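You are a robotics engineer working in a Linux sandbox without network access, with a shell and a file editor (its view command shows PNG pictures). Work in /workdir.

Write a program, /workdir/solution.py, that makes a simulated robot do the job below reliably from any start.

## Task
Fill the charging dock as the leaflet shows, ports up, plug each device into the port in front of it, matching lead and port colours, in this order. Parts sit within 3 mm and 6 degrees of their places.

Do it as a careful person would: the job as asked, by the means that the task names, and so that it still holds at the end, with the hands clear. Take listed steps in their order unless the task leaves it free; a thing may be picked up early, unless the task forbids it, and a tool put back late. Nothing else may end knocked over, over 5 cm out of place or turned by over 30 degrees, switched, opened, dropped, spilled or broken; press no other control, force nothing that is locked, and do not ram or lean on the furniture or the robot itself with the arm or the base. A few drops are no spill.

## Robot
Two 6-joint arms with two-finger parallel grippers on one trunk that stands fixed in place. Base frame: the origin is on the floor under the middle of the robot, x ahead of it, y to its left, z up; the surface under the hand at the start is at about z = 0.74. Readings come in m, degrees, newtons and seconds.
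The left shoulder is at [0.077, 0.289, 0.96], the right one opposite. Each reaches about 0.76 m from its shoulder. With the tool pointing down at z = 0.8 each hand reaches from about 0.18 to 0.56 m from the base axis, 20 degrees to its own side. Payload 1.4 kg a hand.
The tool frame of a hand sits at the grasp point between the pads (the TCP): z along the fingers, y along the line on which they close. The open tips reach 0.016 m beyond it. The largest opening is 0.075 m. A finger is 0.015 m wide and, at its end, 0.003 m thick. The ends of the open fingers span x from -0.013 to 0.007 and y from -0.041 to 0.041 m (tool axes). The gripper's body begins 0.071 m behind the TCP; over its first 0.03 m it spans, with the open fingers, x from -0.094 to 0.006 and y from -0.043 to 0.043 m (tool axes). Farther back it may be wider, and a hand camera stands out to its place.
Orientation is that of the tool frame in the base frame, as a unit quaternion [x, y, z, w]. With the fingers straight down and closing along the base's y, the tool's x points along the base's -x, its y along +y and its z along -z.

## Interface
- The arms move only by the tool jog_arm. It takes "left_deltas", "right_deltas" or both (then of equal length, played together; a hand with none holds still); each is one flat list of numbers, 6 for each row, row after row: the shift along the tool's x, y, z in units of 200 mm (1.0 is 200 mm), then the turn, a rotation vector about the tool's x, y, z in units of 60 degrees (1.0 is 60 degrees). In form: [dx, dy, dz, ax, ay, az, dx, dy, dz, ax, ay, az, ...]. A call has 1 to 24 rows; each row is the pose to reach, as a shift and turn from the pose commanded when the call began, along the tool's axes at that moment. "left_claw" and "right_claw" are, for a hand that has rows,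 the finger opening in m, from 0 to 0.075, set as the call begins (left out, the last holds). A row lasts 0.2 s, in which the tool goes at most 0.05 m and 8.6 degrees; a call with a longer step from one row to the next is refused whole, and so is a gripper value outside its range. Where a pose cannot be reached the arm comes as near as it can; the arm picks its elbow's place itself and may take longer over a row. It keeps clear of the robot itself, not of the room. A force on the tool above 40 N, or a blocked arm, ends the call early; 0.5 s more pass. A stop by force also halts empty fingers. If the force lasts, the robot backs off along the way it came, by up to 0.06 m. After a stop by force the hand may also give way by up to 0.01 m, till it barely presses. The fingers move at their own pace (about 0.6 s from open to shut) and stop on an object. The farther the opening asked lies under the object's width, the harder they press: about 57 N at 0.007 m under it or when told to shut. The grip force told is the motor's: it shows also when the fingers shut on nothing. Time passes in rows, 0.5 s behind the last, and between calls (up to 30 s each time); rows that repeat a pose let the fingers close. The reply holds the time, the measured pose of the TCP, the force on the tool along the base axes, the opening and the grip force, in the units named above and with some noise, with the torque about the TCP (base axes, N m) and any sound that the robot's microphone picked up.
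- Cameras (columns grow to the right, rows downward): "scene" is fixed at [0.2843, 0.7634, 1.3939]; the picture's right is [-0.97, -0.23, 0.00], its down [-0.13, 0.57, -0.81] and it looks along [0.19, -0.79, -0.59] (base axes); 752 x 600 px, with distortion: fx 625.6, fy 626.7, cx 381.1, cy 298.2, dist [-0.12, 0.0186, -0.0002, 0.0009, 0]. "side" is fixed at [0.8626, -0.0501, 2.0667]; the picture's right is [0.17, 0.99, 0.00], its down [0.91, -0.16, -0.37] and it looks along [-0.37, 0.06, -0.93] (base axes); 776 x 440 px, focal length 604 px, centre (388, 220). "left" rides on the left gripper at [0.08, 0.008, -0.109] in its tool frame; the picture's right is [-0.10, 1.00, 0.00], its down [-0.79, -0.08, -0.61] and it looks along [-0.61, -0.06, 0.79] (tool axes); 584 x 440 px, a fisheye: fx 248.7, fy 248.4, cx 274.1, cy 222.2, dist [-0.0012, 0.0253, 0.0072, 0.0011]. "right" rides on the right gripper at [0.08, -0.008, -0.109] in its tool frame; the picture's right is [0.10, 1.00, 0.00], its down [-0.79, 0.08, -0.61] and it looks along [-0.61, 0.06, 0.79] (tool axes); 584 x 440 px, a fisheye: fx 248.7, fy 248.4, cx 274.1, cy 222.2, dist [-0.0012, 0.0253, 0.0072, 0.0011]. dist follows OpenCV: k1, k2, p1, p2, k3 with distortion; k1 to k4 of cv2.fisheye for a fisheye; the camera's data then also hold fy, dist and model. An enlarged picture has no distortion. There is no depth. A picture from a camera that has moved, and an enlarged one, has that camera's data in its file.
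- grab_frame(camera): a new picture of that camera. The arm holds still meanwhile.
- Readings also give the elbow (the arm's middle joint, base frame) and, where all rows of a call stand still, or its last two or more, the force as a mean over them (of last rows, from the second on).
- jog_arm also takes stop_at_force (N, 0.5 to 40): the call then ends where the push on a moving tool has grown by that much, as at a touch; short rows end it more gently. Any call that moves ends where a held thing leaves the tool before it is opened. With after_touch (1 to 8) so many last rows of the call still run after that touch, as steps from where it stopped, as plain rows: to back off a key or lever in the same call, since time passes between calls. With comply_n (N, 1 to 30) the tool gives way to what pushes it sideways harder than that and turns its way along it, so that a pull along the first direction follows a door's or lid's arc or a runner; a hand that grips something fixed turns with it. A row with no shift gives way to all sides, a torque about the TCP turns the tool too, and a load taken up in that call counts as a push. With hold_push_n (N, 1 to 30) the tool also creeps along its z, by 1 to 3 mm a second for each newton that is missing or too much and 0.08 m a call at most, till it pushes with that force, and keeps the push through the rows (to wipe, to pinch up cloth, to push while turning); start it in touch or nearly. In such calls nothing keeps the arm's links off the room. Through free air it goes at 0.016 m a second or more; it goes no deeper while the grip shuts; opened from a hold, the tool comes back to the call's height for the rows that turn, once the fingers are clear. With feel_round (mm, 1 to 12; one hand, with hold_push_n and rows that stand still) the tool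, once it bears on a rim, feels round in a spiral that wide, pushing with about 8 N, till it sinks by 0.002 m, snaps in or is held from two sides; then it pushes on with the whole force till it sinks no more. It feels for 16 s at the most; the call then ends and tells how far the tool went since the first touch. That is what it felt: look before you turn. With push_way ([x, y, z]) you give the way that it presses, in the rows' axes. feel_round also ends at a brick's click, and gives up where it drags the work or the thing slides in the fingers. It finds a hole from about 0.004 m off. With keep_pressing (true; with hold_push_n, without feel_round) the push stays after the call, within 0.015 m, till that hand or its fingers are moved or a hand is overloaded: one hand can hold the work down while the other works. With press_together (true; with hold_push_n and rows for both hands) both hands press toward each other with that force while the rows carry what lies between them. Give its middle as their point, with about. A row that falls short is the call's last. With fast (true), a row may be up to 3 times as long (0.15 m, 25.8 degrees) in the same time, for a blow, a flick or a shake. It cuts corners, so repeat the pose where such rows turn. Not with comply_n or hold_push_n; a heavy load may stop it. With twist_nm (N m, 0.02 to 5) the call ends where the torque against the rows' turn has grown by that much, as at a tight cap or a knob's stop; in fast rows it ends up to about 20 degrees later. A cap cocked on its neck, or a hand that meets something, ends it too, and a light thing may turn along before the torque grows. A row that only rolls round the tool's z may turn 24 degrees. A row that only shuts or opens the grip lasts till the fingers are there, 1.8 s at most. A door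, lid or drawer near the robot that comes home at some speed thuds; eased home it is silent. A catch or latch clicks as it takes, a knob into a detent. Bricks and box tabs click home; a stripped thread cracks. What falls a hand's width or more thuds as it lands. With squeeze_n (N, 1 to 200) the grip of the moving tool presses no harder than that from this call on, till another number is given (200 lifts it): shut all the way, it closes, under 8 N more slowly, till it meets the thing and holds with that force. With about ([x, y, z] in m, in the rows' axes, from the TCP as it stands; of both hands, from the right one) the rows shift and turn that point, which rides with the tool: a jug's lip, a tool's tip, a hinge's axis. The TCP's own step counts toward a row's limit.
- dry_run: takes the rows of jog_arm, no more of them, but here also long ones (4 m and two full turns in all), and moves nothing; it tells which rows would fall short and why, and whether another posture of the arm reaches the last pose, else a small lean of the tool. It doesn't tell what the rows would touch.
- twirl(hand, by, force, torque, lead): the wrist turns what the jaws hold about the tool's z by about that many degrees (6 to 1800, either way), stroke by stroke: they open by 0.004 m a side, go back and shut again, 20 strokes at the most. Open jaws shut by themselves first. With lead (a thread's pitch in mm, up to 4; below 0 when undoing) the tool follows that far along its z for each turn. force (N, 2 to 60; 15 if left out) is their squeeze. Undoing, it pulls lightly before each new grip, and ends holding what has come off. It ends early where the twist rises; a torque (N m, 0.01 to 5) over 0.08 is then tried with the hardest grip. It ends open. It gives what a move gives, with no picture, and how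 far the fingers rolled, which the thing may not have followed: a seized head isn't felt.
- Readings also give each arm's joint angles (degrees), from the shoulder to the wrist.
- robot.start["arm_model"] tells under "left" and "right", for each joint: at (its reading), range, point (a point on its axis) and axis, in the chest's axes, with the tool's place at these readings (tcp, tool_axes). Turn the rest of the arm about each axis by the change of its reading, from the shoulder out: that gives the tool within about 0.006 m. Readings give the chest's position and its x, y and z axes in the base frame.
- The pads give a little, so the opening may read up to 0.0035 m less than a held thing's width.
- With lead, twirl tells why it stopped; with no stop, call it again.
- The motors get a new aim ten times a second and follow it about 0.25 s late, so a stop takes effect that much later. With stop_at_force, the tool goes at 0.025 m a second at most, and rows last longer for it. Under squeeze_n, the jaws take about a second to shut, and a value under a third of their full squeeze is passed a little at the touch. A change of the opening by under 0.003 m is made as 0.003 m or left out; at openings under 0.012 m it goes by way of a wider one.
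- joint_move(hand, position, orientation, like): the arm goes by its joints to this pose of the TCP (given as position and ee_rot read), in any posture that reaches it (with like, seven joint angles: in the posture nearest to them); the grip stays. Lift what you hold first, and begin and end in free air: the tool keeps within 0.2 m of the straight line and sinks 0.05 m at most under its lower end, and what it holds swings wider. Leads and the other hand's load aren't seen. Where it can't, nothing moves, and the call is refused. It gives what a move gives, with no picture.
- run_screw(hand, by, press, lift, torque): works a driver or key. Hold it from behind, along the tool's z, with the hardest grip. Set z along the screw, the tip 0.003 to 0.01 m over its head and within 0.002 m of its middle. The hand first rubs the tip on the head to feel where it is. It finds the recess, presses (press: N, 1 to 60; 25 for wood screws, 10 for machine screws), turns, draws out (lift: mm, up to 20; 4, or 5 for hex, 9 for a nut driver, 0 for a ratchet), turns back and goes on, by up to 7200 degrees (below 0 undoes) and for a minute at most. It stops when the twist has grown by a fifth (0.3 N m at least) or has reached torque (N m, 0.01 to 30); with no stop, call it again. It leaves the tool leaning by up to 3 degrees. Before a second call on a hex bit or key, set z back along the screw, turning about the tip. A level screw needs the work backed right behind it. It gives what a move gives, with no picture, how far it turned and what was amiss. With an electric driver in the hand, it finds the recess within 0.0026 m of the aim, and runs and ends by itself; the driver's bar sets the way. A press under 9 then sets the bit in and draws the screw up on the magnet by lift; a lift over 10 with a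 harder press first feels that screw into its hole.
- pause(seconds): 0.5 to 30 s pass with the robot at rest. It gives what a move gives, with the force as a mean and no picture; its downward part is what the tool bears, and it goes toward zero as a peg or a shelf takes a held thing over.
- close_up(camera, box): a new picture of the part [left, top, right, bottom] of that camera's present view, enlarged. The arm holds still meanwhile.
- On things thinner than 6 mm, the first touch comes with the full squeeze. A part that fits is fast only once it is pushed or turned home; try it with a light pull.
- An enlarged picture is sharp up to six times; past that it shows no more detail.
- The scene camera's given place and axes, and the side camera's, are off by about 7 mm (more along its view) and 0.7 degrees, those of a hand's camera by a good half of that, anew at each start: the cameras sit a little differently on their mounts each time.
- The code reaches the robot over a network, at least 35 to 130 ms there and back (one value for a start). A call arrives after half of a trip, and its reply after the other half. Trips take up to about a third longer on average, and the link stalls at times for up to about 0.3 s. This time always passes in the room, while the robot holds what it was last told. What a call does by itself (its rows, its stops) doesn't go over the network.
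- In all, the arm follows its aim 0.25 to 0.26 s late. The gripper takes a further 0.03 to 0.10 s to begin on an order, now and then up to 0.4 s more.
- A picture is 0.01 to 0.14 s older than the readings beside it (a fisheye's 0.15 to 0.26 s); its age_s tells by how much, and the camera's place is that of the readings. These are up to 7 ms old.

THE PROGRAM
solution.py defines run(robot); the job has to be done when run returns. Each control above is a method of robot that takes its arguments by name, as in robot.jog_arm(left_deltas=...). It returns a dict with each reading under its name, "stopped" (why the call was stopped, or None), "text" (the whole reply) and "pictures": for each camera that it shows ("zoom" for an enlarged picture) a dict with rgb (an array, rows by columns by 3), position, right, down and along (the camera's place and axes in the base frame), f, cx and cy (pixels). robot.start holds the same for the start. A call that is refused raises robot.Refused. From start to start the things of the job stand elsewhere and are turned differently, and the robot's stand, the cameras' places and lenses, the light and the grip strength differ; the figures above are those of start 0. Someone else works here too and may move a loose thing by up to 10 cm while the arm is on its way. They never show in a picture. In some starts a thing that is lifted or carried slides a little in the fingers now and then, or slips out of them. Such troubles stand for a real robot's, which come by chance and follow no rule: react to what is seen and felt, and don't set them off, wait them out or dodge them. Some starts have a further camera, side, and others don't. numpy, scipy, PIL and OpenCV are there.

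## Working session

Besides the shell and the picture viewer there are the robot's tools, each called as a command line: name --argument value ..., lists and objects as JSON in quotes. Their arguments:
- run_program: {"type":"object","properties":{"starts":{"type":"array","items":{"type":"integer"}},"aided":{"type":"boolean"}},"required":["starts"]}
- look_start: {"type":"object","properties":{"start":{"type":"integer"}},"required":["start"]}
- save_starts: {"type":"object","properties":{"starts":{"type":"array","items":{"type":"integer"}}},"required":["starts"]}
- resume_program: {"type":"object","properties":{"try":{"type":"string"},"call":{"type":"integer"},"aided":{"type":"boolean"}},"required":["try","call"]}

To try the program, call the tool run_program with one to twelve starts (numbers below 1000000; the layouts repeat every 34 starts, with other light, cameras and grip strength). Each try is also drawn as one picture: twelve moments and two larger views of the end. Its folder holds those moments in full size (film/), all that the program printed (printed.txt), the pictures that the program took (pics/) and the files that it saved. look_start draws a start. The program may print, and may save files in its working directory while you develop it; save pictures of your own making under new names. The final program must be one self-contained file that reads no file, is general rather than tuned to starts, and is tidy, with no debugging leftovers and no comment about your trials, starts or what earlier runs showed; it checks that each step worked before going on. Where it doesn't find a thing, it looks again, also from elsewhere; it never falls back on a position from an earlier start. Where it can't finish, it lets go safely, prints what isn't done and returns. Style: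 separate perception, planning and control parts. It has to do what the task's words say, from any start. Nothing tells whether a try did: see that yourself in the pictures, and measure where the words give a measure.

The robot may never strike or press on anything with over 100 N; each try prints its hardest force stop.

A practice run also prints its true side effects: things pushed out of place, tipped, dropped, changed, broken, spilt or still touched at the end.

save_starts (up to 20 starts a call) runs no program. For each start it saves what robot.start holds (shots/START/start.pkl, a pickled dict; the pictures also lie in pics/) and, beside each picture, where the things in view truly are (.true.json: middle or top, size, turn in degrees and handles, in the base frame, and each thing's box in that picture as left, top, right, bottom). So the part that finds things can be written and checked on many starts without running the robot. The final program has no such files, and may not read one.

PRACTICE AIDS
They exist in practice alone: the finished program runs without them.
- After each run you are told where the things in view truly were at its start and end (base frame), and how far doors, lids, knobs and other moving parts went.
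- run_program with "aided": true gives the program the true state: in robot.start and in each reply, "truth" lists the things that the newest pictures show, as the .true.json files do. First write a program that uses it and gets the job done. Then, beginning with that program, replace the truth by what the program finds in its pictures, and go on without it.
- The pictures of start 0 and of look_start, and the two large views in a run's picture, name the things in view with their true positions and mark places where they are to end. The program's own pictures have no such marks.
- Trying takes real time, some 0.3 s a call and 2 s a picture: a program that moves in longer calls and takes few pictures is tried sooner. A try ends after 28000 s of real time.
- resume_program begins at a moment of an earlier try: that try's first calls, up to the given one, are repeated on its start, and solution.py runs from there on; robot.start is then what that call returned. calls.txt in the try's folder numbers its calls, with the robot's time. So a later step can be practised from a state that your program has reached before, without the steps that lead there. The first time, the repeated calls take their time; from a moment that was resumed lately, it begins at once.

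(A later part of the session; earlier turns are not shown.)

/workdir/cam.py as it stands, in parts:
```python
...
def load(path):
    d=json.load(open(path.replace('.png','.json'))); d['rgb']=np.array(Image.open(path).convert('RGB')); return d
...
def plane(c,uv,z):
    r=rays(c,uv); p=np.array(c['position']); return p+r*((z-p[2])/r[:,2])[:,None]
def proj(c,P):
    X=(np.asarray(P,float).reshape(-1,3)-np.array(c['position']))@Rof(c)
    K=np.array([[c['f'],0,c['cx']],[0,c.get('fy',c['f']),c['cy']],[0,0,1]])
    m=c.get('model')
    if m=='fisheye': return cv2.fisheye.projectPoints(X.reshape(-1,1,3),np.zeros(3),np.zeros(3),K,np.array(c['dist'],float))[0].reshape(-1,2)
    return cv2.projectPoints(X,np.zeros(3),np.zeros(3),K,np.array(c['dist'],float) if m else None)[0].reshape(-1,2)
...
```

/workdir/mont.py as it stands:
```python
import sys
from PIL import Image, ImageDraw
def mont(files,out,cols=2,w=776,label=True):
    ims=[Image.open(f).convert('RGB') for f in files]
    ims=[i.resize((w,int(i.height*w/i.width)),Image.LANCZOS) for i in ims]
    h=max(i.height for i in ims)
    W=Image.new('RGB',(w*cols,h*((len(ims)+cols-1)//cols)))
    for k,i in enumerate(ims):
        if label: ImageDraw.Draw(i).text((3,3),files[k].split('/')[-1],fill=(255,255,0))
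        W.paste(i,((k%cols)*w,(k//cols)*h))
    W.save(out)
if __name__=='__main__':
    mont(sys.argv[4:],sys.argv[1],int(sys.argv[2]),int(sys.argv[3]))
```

run_program --starts '[7]'

```text
start 7: the program ran to its end; ended at 49 s after 65 calls; force stops 0; side effects: none; picture: runs/005_start7/film.png
truly, at the start (base frame, m): dock divider middle [0.497, 0.225, 0.775], turned -97.0 degrees; dock divider middle [0.492, 0.189, 0.775], turned -97.0 degrees; dock divider middle [0.488, 0.153, 0.775], turned -97.0 degrees; dock divider middle [0.484, 0.118, 0.775], turned -97.0 degrees; dock divider middle [0.48, 0.082, 0.775], turned -97.0 degrees; small phone middle [0.475, 0.046, 0.807], turned -97.0 degrees; big battery pack middle [0.373, 0.024, 0.792], turned -21.0 degrees; slim battery pack middle [0.562, -0.051, 0.786], turned 163.0 degrees; pocket speaker middle [0.601, 0.253, 0.78], turned 21.0 degrees; short red lead middle [0.304, -0.393, 0.742]; wide red plug middle [0.303, -0.291, 0.744], turned -11.0 degrees; narrow red plug middle [0.34, -0.3, 0.744], turned -11.0 degrees; short white lead middle [0.688, -0.42, 0.742]; wide white plug middle [0.636, -0.333, 0.744], turned 20.0 degrees; narrow white plug middle [0.672, -0.321, 0.744], turned 20.0 degrees; short blue lead middle [0.495, -0.441, 0.742]
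truly, at the end (base frame, m): dock divider middle [0.497, 0.225, 0.775], turned -97.0 degrees; dock divider middle [0.492, 0.189, 0.775], turned -97.0 degrees; dock divider middle [0.488, 0.153, 0.775], turned -97.0 degrees; dock divider middle [0.484, 0.118, 0.775], turned -97.0 degrees; dock divider middle [0.48, 0.082, 0.775], turned -97.0 degrees; small phone middle [0.475, 0.046, 0.807], turned -97.0 degrees; big battery pack middle [0.373, 0.024, 0.792], turned -21.0 degrees; slim battery pack middle [0.562, -0.051, 0.786], turned 163.0 degrees; pocket speaker middle [0.601, 0.253, 0.78], turned 21.0 degrees; short red lead middle [0.304, -0.393, 0.742]; wide red plug middle [0.303, -0.291, 0.744], turned -11.0 degrees; narrow red plug middle [0.34, -0.3, 0.744], turned -11.0 degrees; short white lead middle [0.688, -0.42, 0.742]; wide white plug middle [0.636, -0.333, 0.744], turned 20.0 degrees; narrow white plug middle [0.672, -0.321, 0.744], turned 20.0 degrees; short blue lead middle [0.495, -0.441, 0.742]
  0.12 -0.15] [0.6, 1.3, -1.2] None []
right t 34.1 err mm [-0.3 -1.2 -1.4] deg [-0.07  0.01 -0.15] [3.4, 2.3, -1.1] None []
right t 34.9 err mm [ 0.1 -1.2 -1.5] deg [-0.07  0.12 -0.15] [1.1, 1.8, -2.4] None []
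right t 35.7 err mm [ 0.5 -1.3 -1.2] deg [-0.03 -0.13 -0.25] [-1.4, 1.0, -2.2] None []
right t 36.4 err mm [ 0.4 -1.3 -0.8] deg [ 0.01 -0.24 -0.36] [1.4, 1.7, -0.7] None []
right t 37.2 err mm [ 0.3 -0.9 -0.9] deg [ 0.08 -0.35 -0.22] [2.2, 1.5, -1.0] None []
right t 38.0 err mm [ 0.1 -1.3 -0.9] deg [ 0.04 -0.13 -0.11] [-2.7, -1.4, -0.6] None []
right t 38.7 err mm [ 0.  -0.4 -0.8] deg [ 0.   -0.24  0.  ] [3.9, 1.8, -3.1] None []
right t 39.5 err mm [-0.1 -0.5 -2. ] deg [ 0.   -0.13  0.  ] [0.5, -0.2, -2.2] None []
right t 40.2 err mm [ 0.7 -0.6 -0.9] deg [ 0.   -0.13  0.  ] [0.2, 0.0, -2.0] None []
right t 41.0 err mm [-0.1  0.3 -1.6] deg [ 0.11 -0.24  0.04] [2.5, 0.1, -1.1] None []
right t 41.8 err mm [ 0.4 -0.2 -0.6] deg [ 0.04 -0.13 -0.11] [1.6, 0.5, -0.8] None []
right t 42.5 err mm [ 0.4 -0.1  0.4] deg [ 0.04 -0.13 -0.11] [-1.0, -0.1, -0.7] None []
right t 43.3 err mm [ 0.8 -0.2  0.3] deg [ 0.04 -0.13 -0.11] [-3.2, -0.9, 1.6] None []
right t 44.0 err mm [ 0.5  0.3 -0.2] deg [-0.11  0.01 -0.04] [-2.9, -0.5, 0.8] None []
right t 44.8 err mm [0.3 0.1 0.1] deg [0.   0.01 0.  ] [0.7, -0.4, 2.8] None []
right t 45.6 err mm [ 0.1 -0.3 -0.4] deg [0.   0.01 0.  ] [-0.2, 0.4, 2.0] None []
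right t 46.3 err mm [ 0.5 -0.6 -0.3] deg [ 0.04  0.01 -0.11] [-3.6, -0.7, 2.3] None []
right t 47.1 err mm [ 0.  -0.6  0.3] deg [-0.11  0.01 -0.04] [1.4, 0.7, 0.0] None []
t: 48.6
left_position: [0.3591, 0.1484, 0.9997]
left_ee_rot: [0.001, 1.0, -0.001, 0.001]
left_ft_force: [-3.2, 1.8, -1.1]
left_mean force: [-4.11, 1.65, -2.17]
left_moment: [-0.02, 0.0, -0.04]
left_width: 0.075
left_finger_force: 0.1
left_joint angles: [23.9, 23.5, 0.0, 71.7, 84.7, 90.0, 23.7]
left_elbow: [0.174, 0.2489, 1.2019]
right_position: [0.43, -0.1506, 0.8203]
right_ee_rot: [0.0, 0.94, -0.001, 0.342]
right_ft_force: [0.8, 0.8, 0.4]
right_mean force: [1.13, 0.79, 0.28]
right_moment: [-0.01, 0.02, 0.01]
right_width: 0.0168
right_finger_force: 0.0
right_joint angles: [26.7, 19.0, 0.0, 128.5, -4.2, 106.9, 21.2]
right_elbow: [0.155, -0.252, 1.21]
chest position: [-0.0001, -0.0002, 0.9599]
chest axes: [[1.0, 0.0, 0.0], [0.0, 1.0, 0.0], [0.0, 0.0, 1.0]]
right hand would fall short: row 1 (row 1: the arm is stretched; short by 0.049 m and 0.0 degrees; no clear posture reaches the last pose from here)
```

```bash
cd /workdir; d=$(ls -d runs/*|tail -1); ls $d $d/pics; cat $d/printed.txt | cut -c1-400
```

```text
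runs/005_start7:
calls.txt
film
film.png
log.pkl
pics
printed.txt
solution.py

runs/005_start7/pics:
000_left.json
000_left.png
000_right.json
000_right.png
000_scene.json
000_scene.png
000_side.json
000_side.png
004_right.json
004_right.png
006_right.json
006_right.png
007_zoom.json
007_zoom.png
008_zoom.json
008_zoom.png
009_zoom.json
009_zoom.png
011_right.json
011_right.png
012_zoom.json
012_zoom.png
014_right.json
014_right.png
015_zoom.json
015_zoom.png
016_zoom.json
016_zoom.png
left t 2.4 err mm [-1.  -1.5 -0.4] deg [ 0.   -0.11 -0.11] [-5.7, 2.5, -2.8] None []
t: 2.4
left_position: [0.359, 0.1485, 0.9996]
left_ee_rot: [0.001, 1.0, 0.0, 0.001]
left_ft_force: [-5.7, 2.5, -2.8]
left_moment: [-0.03, -0.01, -0.07]
left_width: 0.075
left_finger_force: 0.0
left_joint angles: [23.9, 23.5, 0.0, 71.7, 84.8, 90.0, 23.7]
left_elbow: [0.174, 0.2489, 1.2019]
right_position: [0.215, -0.5039, 1.0126]
right_ee_rot: [0.002, 1.0, -0.004, -0.001]
right_ft_force: [0.5, -0.1, 0.2]
right_moment: [0.02, 0.01, 0.0]
right_width: 0.075
right_finger_force: 0.1
right_joint angles: [-45.5, 2.9, 0.0, 94.2, 82.6, 90.4, -45.3]
right_elbow: [0.0831, -0.3239, 1.2241]
left joints allow a turn about the tool's z of: [150.0, -90.0]
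chest position: [-0.0001, -0.0002, 0.9599]
chest axes: [[1.0, 0.0, 0.0], [0.0, 1.0, 0.0], [0.0, 0.0, 1.0]]
right t 5.5 err mm [-2.   2.3 -2.1] deg [0.34 0.11 0.11] [-4.6, -2.1, -2.5] None []
taken
right t 7.2 err mm [-1.2  2.5 -0.2] deg [ 0.34  0.11 -0.23] [-10.1, -4.2, -0.8] None []
2.30 times; it has an f, cx and cy of its own
{'position': array([ 0.3789, -0.1555,  0.9885]), 'right': array([-0.0947,  0.9955,  0.0045]), 'down': array([0.7874, 0.0721, 0.6121]), 'along': array([ 0.609 ,  0.0615, -0.7908]), 'f': 572.5, 'cx': 273.8, 'cy': 374.1, 'age_s': 0.177}
1.81 times; it has an f, cx and cy of its own
{'position': array([ 0.379 , -0.1555,  0.9885]), 'right': array([-0.0946,  0.9955,  0.0046]), 'down': array([0.7873, 0.072 , 0.6122]), 'along': array([ 0.6092,  0.0615, -0.7906]), 'f': 449.2, 'cx': 609.5, 'cy': 477.7, 'age_s': 0.18}
right t 8.4 err mm [-0.4 -1.1  1.8] deg [ 0.11  0.   -0.46] [-0.1, 1.1, 1.4] None []
right t 10.3 err mm [ 0.  -0.3 -0.5] deg [0.11 0.12 0.04] [4.6, 1.3, -1.9] None []
right t 11.2 err mm [-1.2 -0.2 -1.1] deg [ 0.15  0.01 -0.07] [-0.9, -1.3, 0.6] None []
right t 12.0 err mm [-0.2  0.3  0.3] deg [ 0.29 -0.24 -0.14] [-2.0, -0.9, 0.7] None []
right t 12.7 err mm [-0.1 -0.1  0.9] deg [ 0.29 -0.35 -0.14] [-1.8, -2.0, -0.1] None []
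right t 13.5 err mm [0.2 0.5 0.6] deg [ 0.29 -0.35 -0.14] [-3.1, -1.5, 0.7] None []
right t 14.3 err mm [0.6 0.3 0.2] deg [ 0.19 -0.35 -0.18] [-2.0, 0.0, 0.1] None []
right t 15.0 err mm [0.7 0.4 1.1] deg [ 0.15 -0.35 -0.07] [-3.0, -2.7, -2.0] None []
right t 15.8 err mm [ 0.4 -0.4 -0.4] deg [-0.03 -0.24 -0.25] [-3.0, -0.4, 0.5] None []
right t 16.5 err mm [-0.6 -0.4 -0.4] deg [-0.03 -0.24 -0.25] [-2.4, -0.4, 1.8] None []
right t 17.3 err mm [ 0.4 -0.5 -1.1] deg [ 0.04 -0.13 -0.11] [-1.1, 0.7, 1.3] None []
right t 18.1 err mm [ 1.3 -0.4 -0.9] deg [ 0.04 -0.13 -0.11] [0.7, 1.0, -0.1] None []
right t 18.8 err mm [ 1.6 -0.3 -0.3] deg [ 0.04 -0.13 -0.11] [2.1, 1.1, -1.6] None []
right t 19.6 err mm [ 0.7 -1.1 -1.1] deg [-0.11  0.01 -0.04] [2.5, 1.6, -1.7] None []
right t 20.4 err mm [ 0.6 -0.4 -1.4] deg [-0.11  0.01 -0.04] [0.9, -0.6, -4.8] None []
right t 21.1 err mm [ 0.4 -0.6 -1.4] deg [-0.04  0.12  0.11] [2.4, 0.8, -0.2] None []
right t 21.9 err mm [-0.1 -0.8 -1.1] deg [-0.04  0.12  0.11] [2.2, 1.4, -1.8] None []
right t 22.6 err mm [-0.7 -0.9 -0.9] deg [-0.04  0.12  0.11] [3.9, 0.9, -1.5] None []
right t 23.4 err mm [-0.2 -0.8 -0.4] deg [0.03 0.01 0.25] [0.0, -0.4, -0.2] None []
right t 24.2 err mm [ 0.2 -0.8 -0.3] deg [0.03 0.01 0.25] [-2.1, -1.7, 0.8] None []
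right t 25.0 err mm [-0.1 -0.3  0. ] deg [ 0.07 -0.13  0.15] [-2.0, -2.7, 0.0] None []
right t 25.8 err mm [0.1 0.1 0.4] deg [ 0.14 -0.24  0.29] [-2.0, -1.9, 0.1] None []
right t 26.5 err mm [ 0.1 -0.8  0.4] deg [ 0.14 -0.24  0.29] [-1.3, -1.8, 0.5] None []
right t 27.3 err mm [-1.  -0.6  0.3] deg [ 0.07 -0.13  0.15] [-1.7, -1.7, -0.5] None []
right t 28.0 err mm [-1.  -1.6  0.3] deg [ 0.07 -0.13  0.15] [-1.2, -1.5, -0.8] None []
right t 28.8 err mm [ 1.  -0.5  1.3] deg [ 0.18 -0.24  0.19] [-3.2, -2.6, 0.9] None []
right t 29.6 err mm [0.7 0.1 1.3] deg [ 0.11 -0.24  0.04] [-0.1, -0.3, 1.1] None []
right t 30.3 err mm [ 0.2 -0.8  0.6] deg [ 0.15 -0.13 -0.07] [-0.1, -0.2, -3.9] None []
right t 31.1 err mm [-0.4 -0.9 -0.2] deg [ 0.04  0.01 -0.11] [-2.8, -0.9, 0.8] None []
right t 31.9 err mm [ 0.  -1.3 -0.3] deg [-0.07  0.01 -0.15] [2.8, 2.8, -1.3] None []
right t 32.6 err mm [-0.6 -1.6 -1.1] deg [-0.07  0.12 -0.15] [1.6, 2.4, -1.3] None []
right t 33.4 err mm [-0.4 -1.  -1.1] deg [-0.07  0.12 -0.15] [0.6, 1.3, -1.2] None []
right t 34.1 err mm [-0.3 -1.2 -1.4] deg [-0.07  0.01 -0.15] [3.4, 2.3, -1.1] None []
right t 34.9 err mm [ 0.1 -1.2 -1.5] deg [-0.07  0.12 -0.15] [1.1, 1.8, -2.4] None []
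right t 35.7 err mm [ 0.5 -1.3 -1.2] deg [-0.03 -0.13 -0.25] [-1.4, 1.0, -2.2] None []
right t 36.4 err mm [ 0.4 -1.3 -0.8] deg [ 0.01 -0.24 -0.36] [1.4, 1.7, -0.7] None []
right t 37.2 err mm [ 0.3 -0.9 -0.9] deg [ 0.08 -0.35 -0.22] [2.2, 1.5, -1.0] None []
right t 38.0 err mm [ 0.1 -1.3 -0.9] deg [ 0.04 -0.13 -0.11] [-2.7, -1.4, -0.6] None []
right t 38.7 err mm [ 0.  -0.4 -0.8] deg [ 0.   -0.24  0.  ] [3.9, 1.8, -3.1] None []
right t 39.5 err mm [-0.1 -0.5 -2. ] deg [ 0.   -0.13  0.  ] [0.5, -0.2, -2.2] None []
right t 40.2 err mm [ 0.7 -0.6 -0.9] deg [ 0.   -0.13  0.  ] [0.2, 0.0, -2.0] None []
right t 41.0 err mm [-0.1  0.3 -1.6] deg [ 0.11 -0.24  0.04] [2.5, 0.1, -1.1] None []
right t 41.8 err mm [ 0.4 -0.2 -0.6] deg [ 0.04 -0.13 -0.11] [1.6, 0.5, -0.8] None []
right t 42.5 err mm [ 0.4 -0.1  0.4] deg [ 0.04 -0.13 -0.11] [-1.0, -0.1, -0.7] None []
right t 43.3 err mm [ 0.8 -0.2  0.3] deg [ 0.04 -0.13 -0.11] [-3.2, -0.9, 1.6] None []
right t 44.0 err mm [ 0.5  0.3 -0.2] deg [-0.11  0.01 -0.04] [-2.9, -0.5, 0.8] None []
right t 44.8 err mm [0.3 0.1 0.1] deg [0.   0.01 0.  ] [0.7, -0.4, 2.8] None []
right t 45.6 err mm [ 0.1 -0.3 -0.4] deg [0.   0.01 0.  ] [-0.2, 0.4, 2.0] None []
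right t 46.3 err mm [ 0.5 -0.6 -0.3] deg [ 0.04  0.01 -0.11] [-3.6, -0.7, 2.3] None []
right t 47.1 err mm [ 0.  -0.6  0.3] deg [-0.11  0.01 -0.04] [1.4, 0.7, 0.0] None []
t: 48.6
left_position: [0.3591, 0.1484, 0.9997]
left_ee_rot: [0.001, 1.0, -0.001, 0.001]
left_ft_force: [-3.2, 1.8, -1.1]
left_mean force: [-4.11, 1.65, -2.17]
left_moment: [-0.02, 0.0, -0.04]
left_width: 0.075
left_finger_force: 0.1
left_joint angles: [23.9, 23.5, 0.0, 71.7, 84.7, 90.0, 23.7]
left_elbow: [0.174, 0.2489, 1.2019]
right_position: [0.43, -0.1506, 0.8203]
right_ee_rot: [0.0, 0.94, -0.001, 0.342]
right_ft_force: [0.8, 0.8, 0.4]
right_mean force: [1.13, 0.79, 0.28]
right_moment: [-0.01, 0.02, 0.01]
right_width: 0.0168
right_finger_force: 0.0
right_joint angles: [26.7, 19.0, 0.0, 128.5, -4.2, 106.9, 21.2]
right_elbow: [0.155, -0.252, 1.21]
chest position: [-0.0001, -0.0002, 0.9599]
chest axes: [[1.0, 0.0, 0.0], [0.0, 1.0, 0.0], [0.0, 0.0, 1.0]]
right hand would fall short: row 1 (row 1: the arm is stretched; short by 0.049 m and 0.0 degrees; no clear posture reaches the last pose from here)
```

```bash
cd /workdir; d=runs/005_start7/pics; python3 mont.py pics/a.png 3 584 $d/006_right.png $d/007_zoom.png $d/009_zoom.png $d/011_right.png $d/012_zoom.png $d/008_zoom.png $d/014_right.png $d/015_zoom.png $d/016_zoom.png
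```

```text
(no output)
```

View /workdir/pics/a.png

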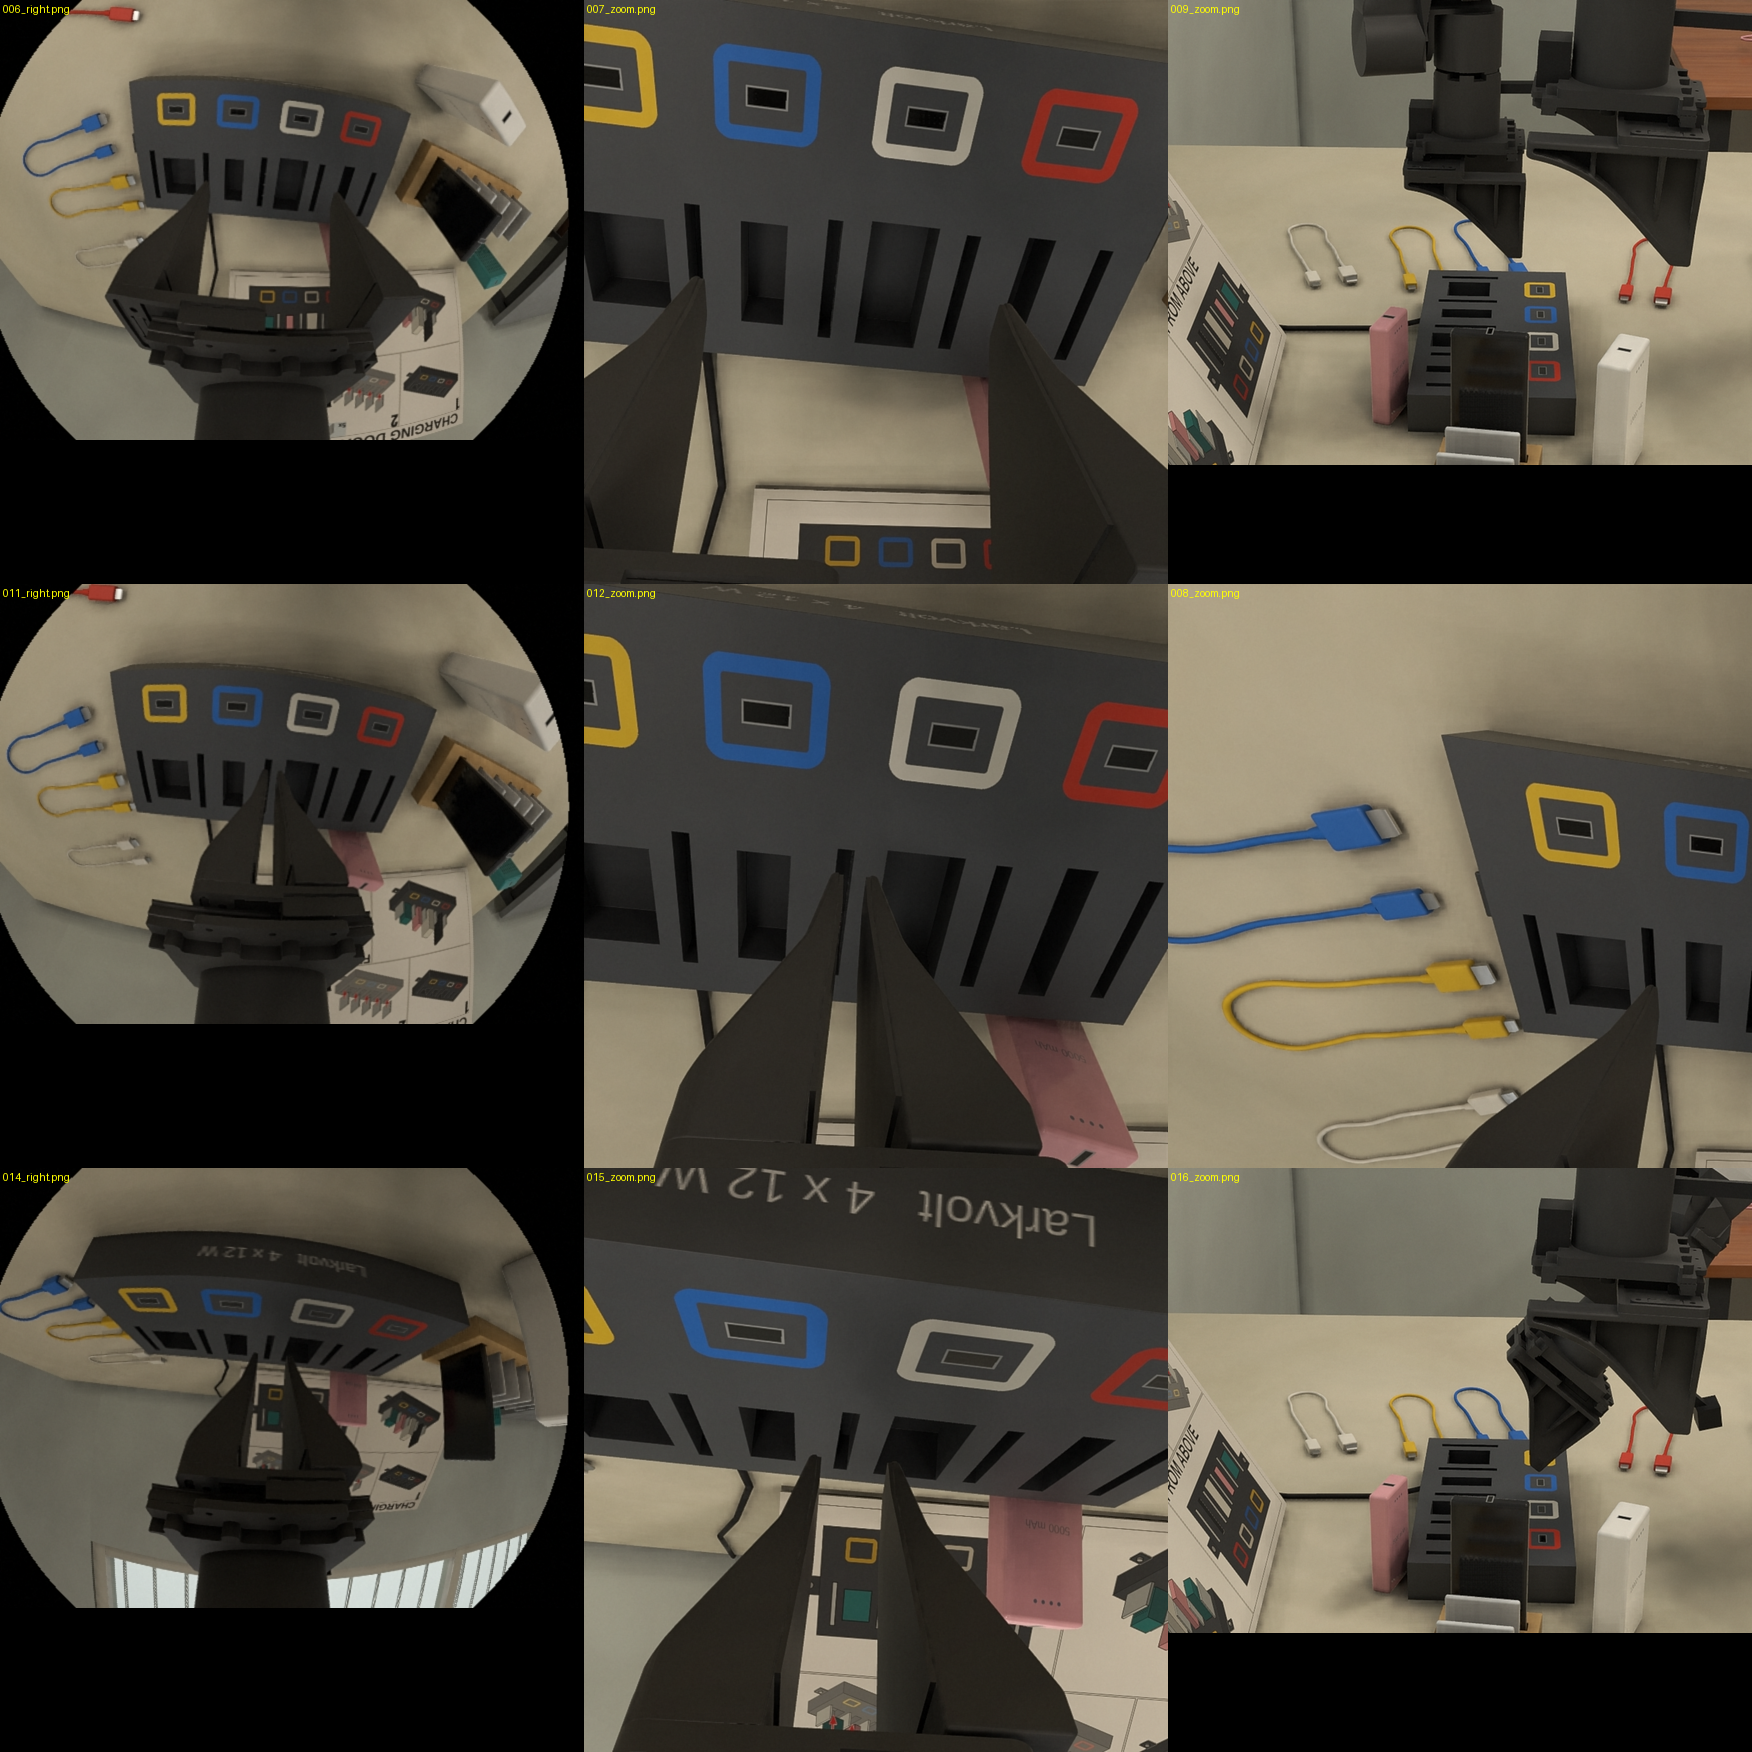

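```bash
cd /workdir; python3 - <<'E'
from cam import *
c=load('runs/004_start7/pics/002_zoom.png')
C=plane(c,[(97,78),(675,69),(712,361),(102,371)],0.77); o=C.mean(0)
ey=(C[0]-C[1]+C[3]-C[2]); ey/=np.linalg.norm(ey); ex=np.cross(ey,[0,0,1])
res=0.0002
xs=np.arange(0.08,-0.08,-res); ys=np.arange(0.155,-0.155,-res)
X,Y=np.meshgrid(xs,ys,indexing='ij')
uv=proj(c,o+X.reshape(-1,1)*ex+Y.reshape(-1,1)*ey).astype(np.float32).reshape(*X.shape,2)
im=cv2.remap(c['rgb'],uv[...,0],uv[...,1],cv2.INTER_CUBIC)
Image.fromarray(im).save('pics/a.png')
g=cv2.GaussianBlur(im.astype(np.float32),(0,0),1)
from scipy.signal import find_peaks
def ed(p,ax):
    d=np.linalg.norm(np.gradient(p,axis=0),axis=1); k,_=find_peaks(d,height=2.0); return np.round(ax[k]*1000,1)
ix=lambda x:int((0.08-x)/res); iy=lambda y:int((0.155-y)/res)
print('row slots',ed(g[ix(.035):ix(.02)].mean(0),ys))
print('row ports',ed(g[ix(-.0415):ix(-.0435)].mean(0),ys))
for y in [.112,.084,.056,.028,0,-.028,-.056,-.084,-.112]:
    print(y,ed(g[:,iy(y+.001):iy(y-.001)].mean(1),xs))
E
```

```text
row slots [ 143.4  140.   138.6  129.8  115.8  114.8  110.2  109.   108.2   90.6
   89.6   79.4   78.2   77.4   59.8   59.    58.    54.4   53.2   52.4
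   42.8   41.8   16.6   14.4   13.6    4.     3.    -0.6   -2.6  -17.6
  -18.4  -19.4  -33.6  -36.8  -37.8  -51.8  -52.8  -53.8  -55.6  -58.4
  -59.4  -66.   -66.8 -100.2 -101.  -107.6 -108.6 -110.6 -112.6 -114.4
 -115.2 -128.4 -129.4 -130.2 -149.2]
row ports [ 143.8  140.6  139.6  129.4  102.    96.8   92.2   91.2   90.4   89.4
   78.2   77.2   76.6   75.6   70.8   66.    47.    46.    45.2   41.8
   40.8   40.    36.2   35.4   34.6   33.6   21.4   20.6   19.8   16.
   15.    14.    11.    10.     9.    -9.8  -15.   -20.6  -21.4  -22.2
  -33.6  -34.4  -35.2  -36.   -40.8  -45.8  -65.6  -70.8  -75.6  -76.4
  -77.2  -78.2  -89.4  -90.4  -91.   -92.   -96.8 -101.  -101.6 -129.4
 -130.4]
0.112 [ 79.6  78.4  73.8  72.2  69.6  56.   55.2  52.4  -1.2  -2.2 -69.6]
0.084 [ 77.2  75.6  74.2  72.8  71.6  69.6  57.6  56.8  -2.2  -3.2  -4.  -27.6
 -32.8 -38.2 -39.  -39.8 -40.8 -41.8 -44.4 -45.4 -46.  -47.  -52.6 -57.6
 -69.8]
0.056 [ 70.4  69.6  68.6  56.   55.2  51.8  -0.2  -1.2  -2.  -69.6]
0.028 [ 74.6  70.4  69.6  68.6  57.2  56.2  55.4  46.   45.2  -2.8 -26.6 -27.6
 -28.6 -32.8 -33.8 -38.2 -39.  -39.8 -40.8 -41.8 -43.2 -44.4 -45.4 -46.
 -47.  -51.8 -52.8 -56.8 -57.8 -58.6 -69.6 -74.8 -75.6 -76.2 -77.2 -78. ]
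0 [ 70.6  69.6  68.6  56.   55.2  52.4  -0.2  -1.2 -69.6 -76.8 -77.6]
-0.028 [ 71.4  70.6  69.6  68.6  50.4  40.2  39.4   4.2   3.2   2.2 -27.6 -32.8
 -38.2 -39.  -39.8 -40.8 -41.8 -43.2 -44.6 -45.4 -46.2 -47.  -52.8 -57.8
 -69.6 -74.8 -75.6 -76.6 -77.  -77.6 -78.2]
-0.056 [ 70.6  69.6  68.6  56.   55.   51.8  -1.4 -69.6]
-0.084 [ 70.8  69.4  68.6  48.2  47.4  37.2  36.4   6.2 -27.6 -32.  -32.8 -38.2
 -39.  -39.8 -40.8 -42.  -43.2 -44.6 -45.4 -46.2 -47.  -52.8 -57.8 -69.6]
-0.112 [ 76.4  75.4  71.   70.4  69.4  68.6  56.   55.   52.4  -0.4  -1.4 -69.6]
```

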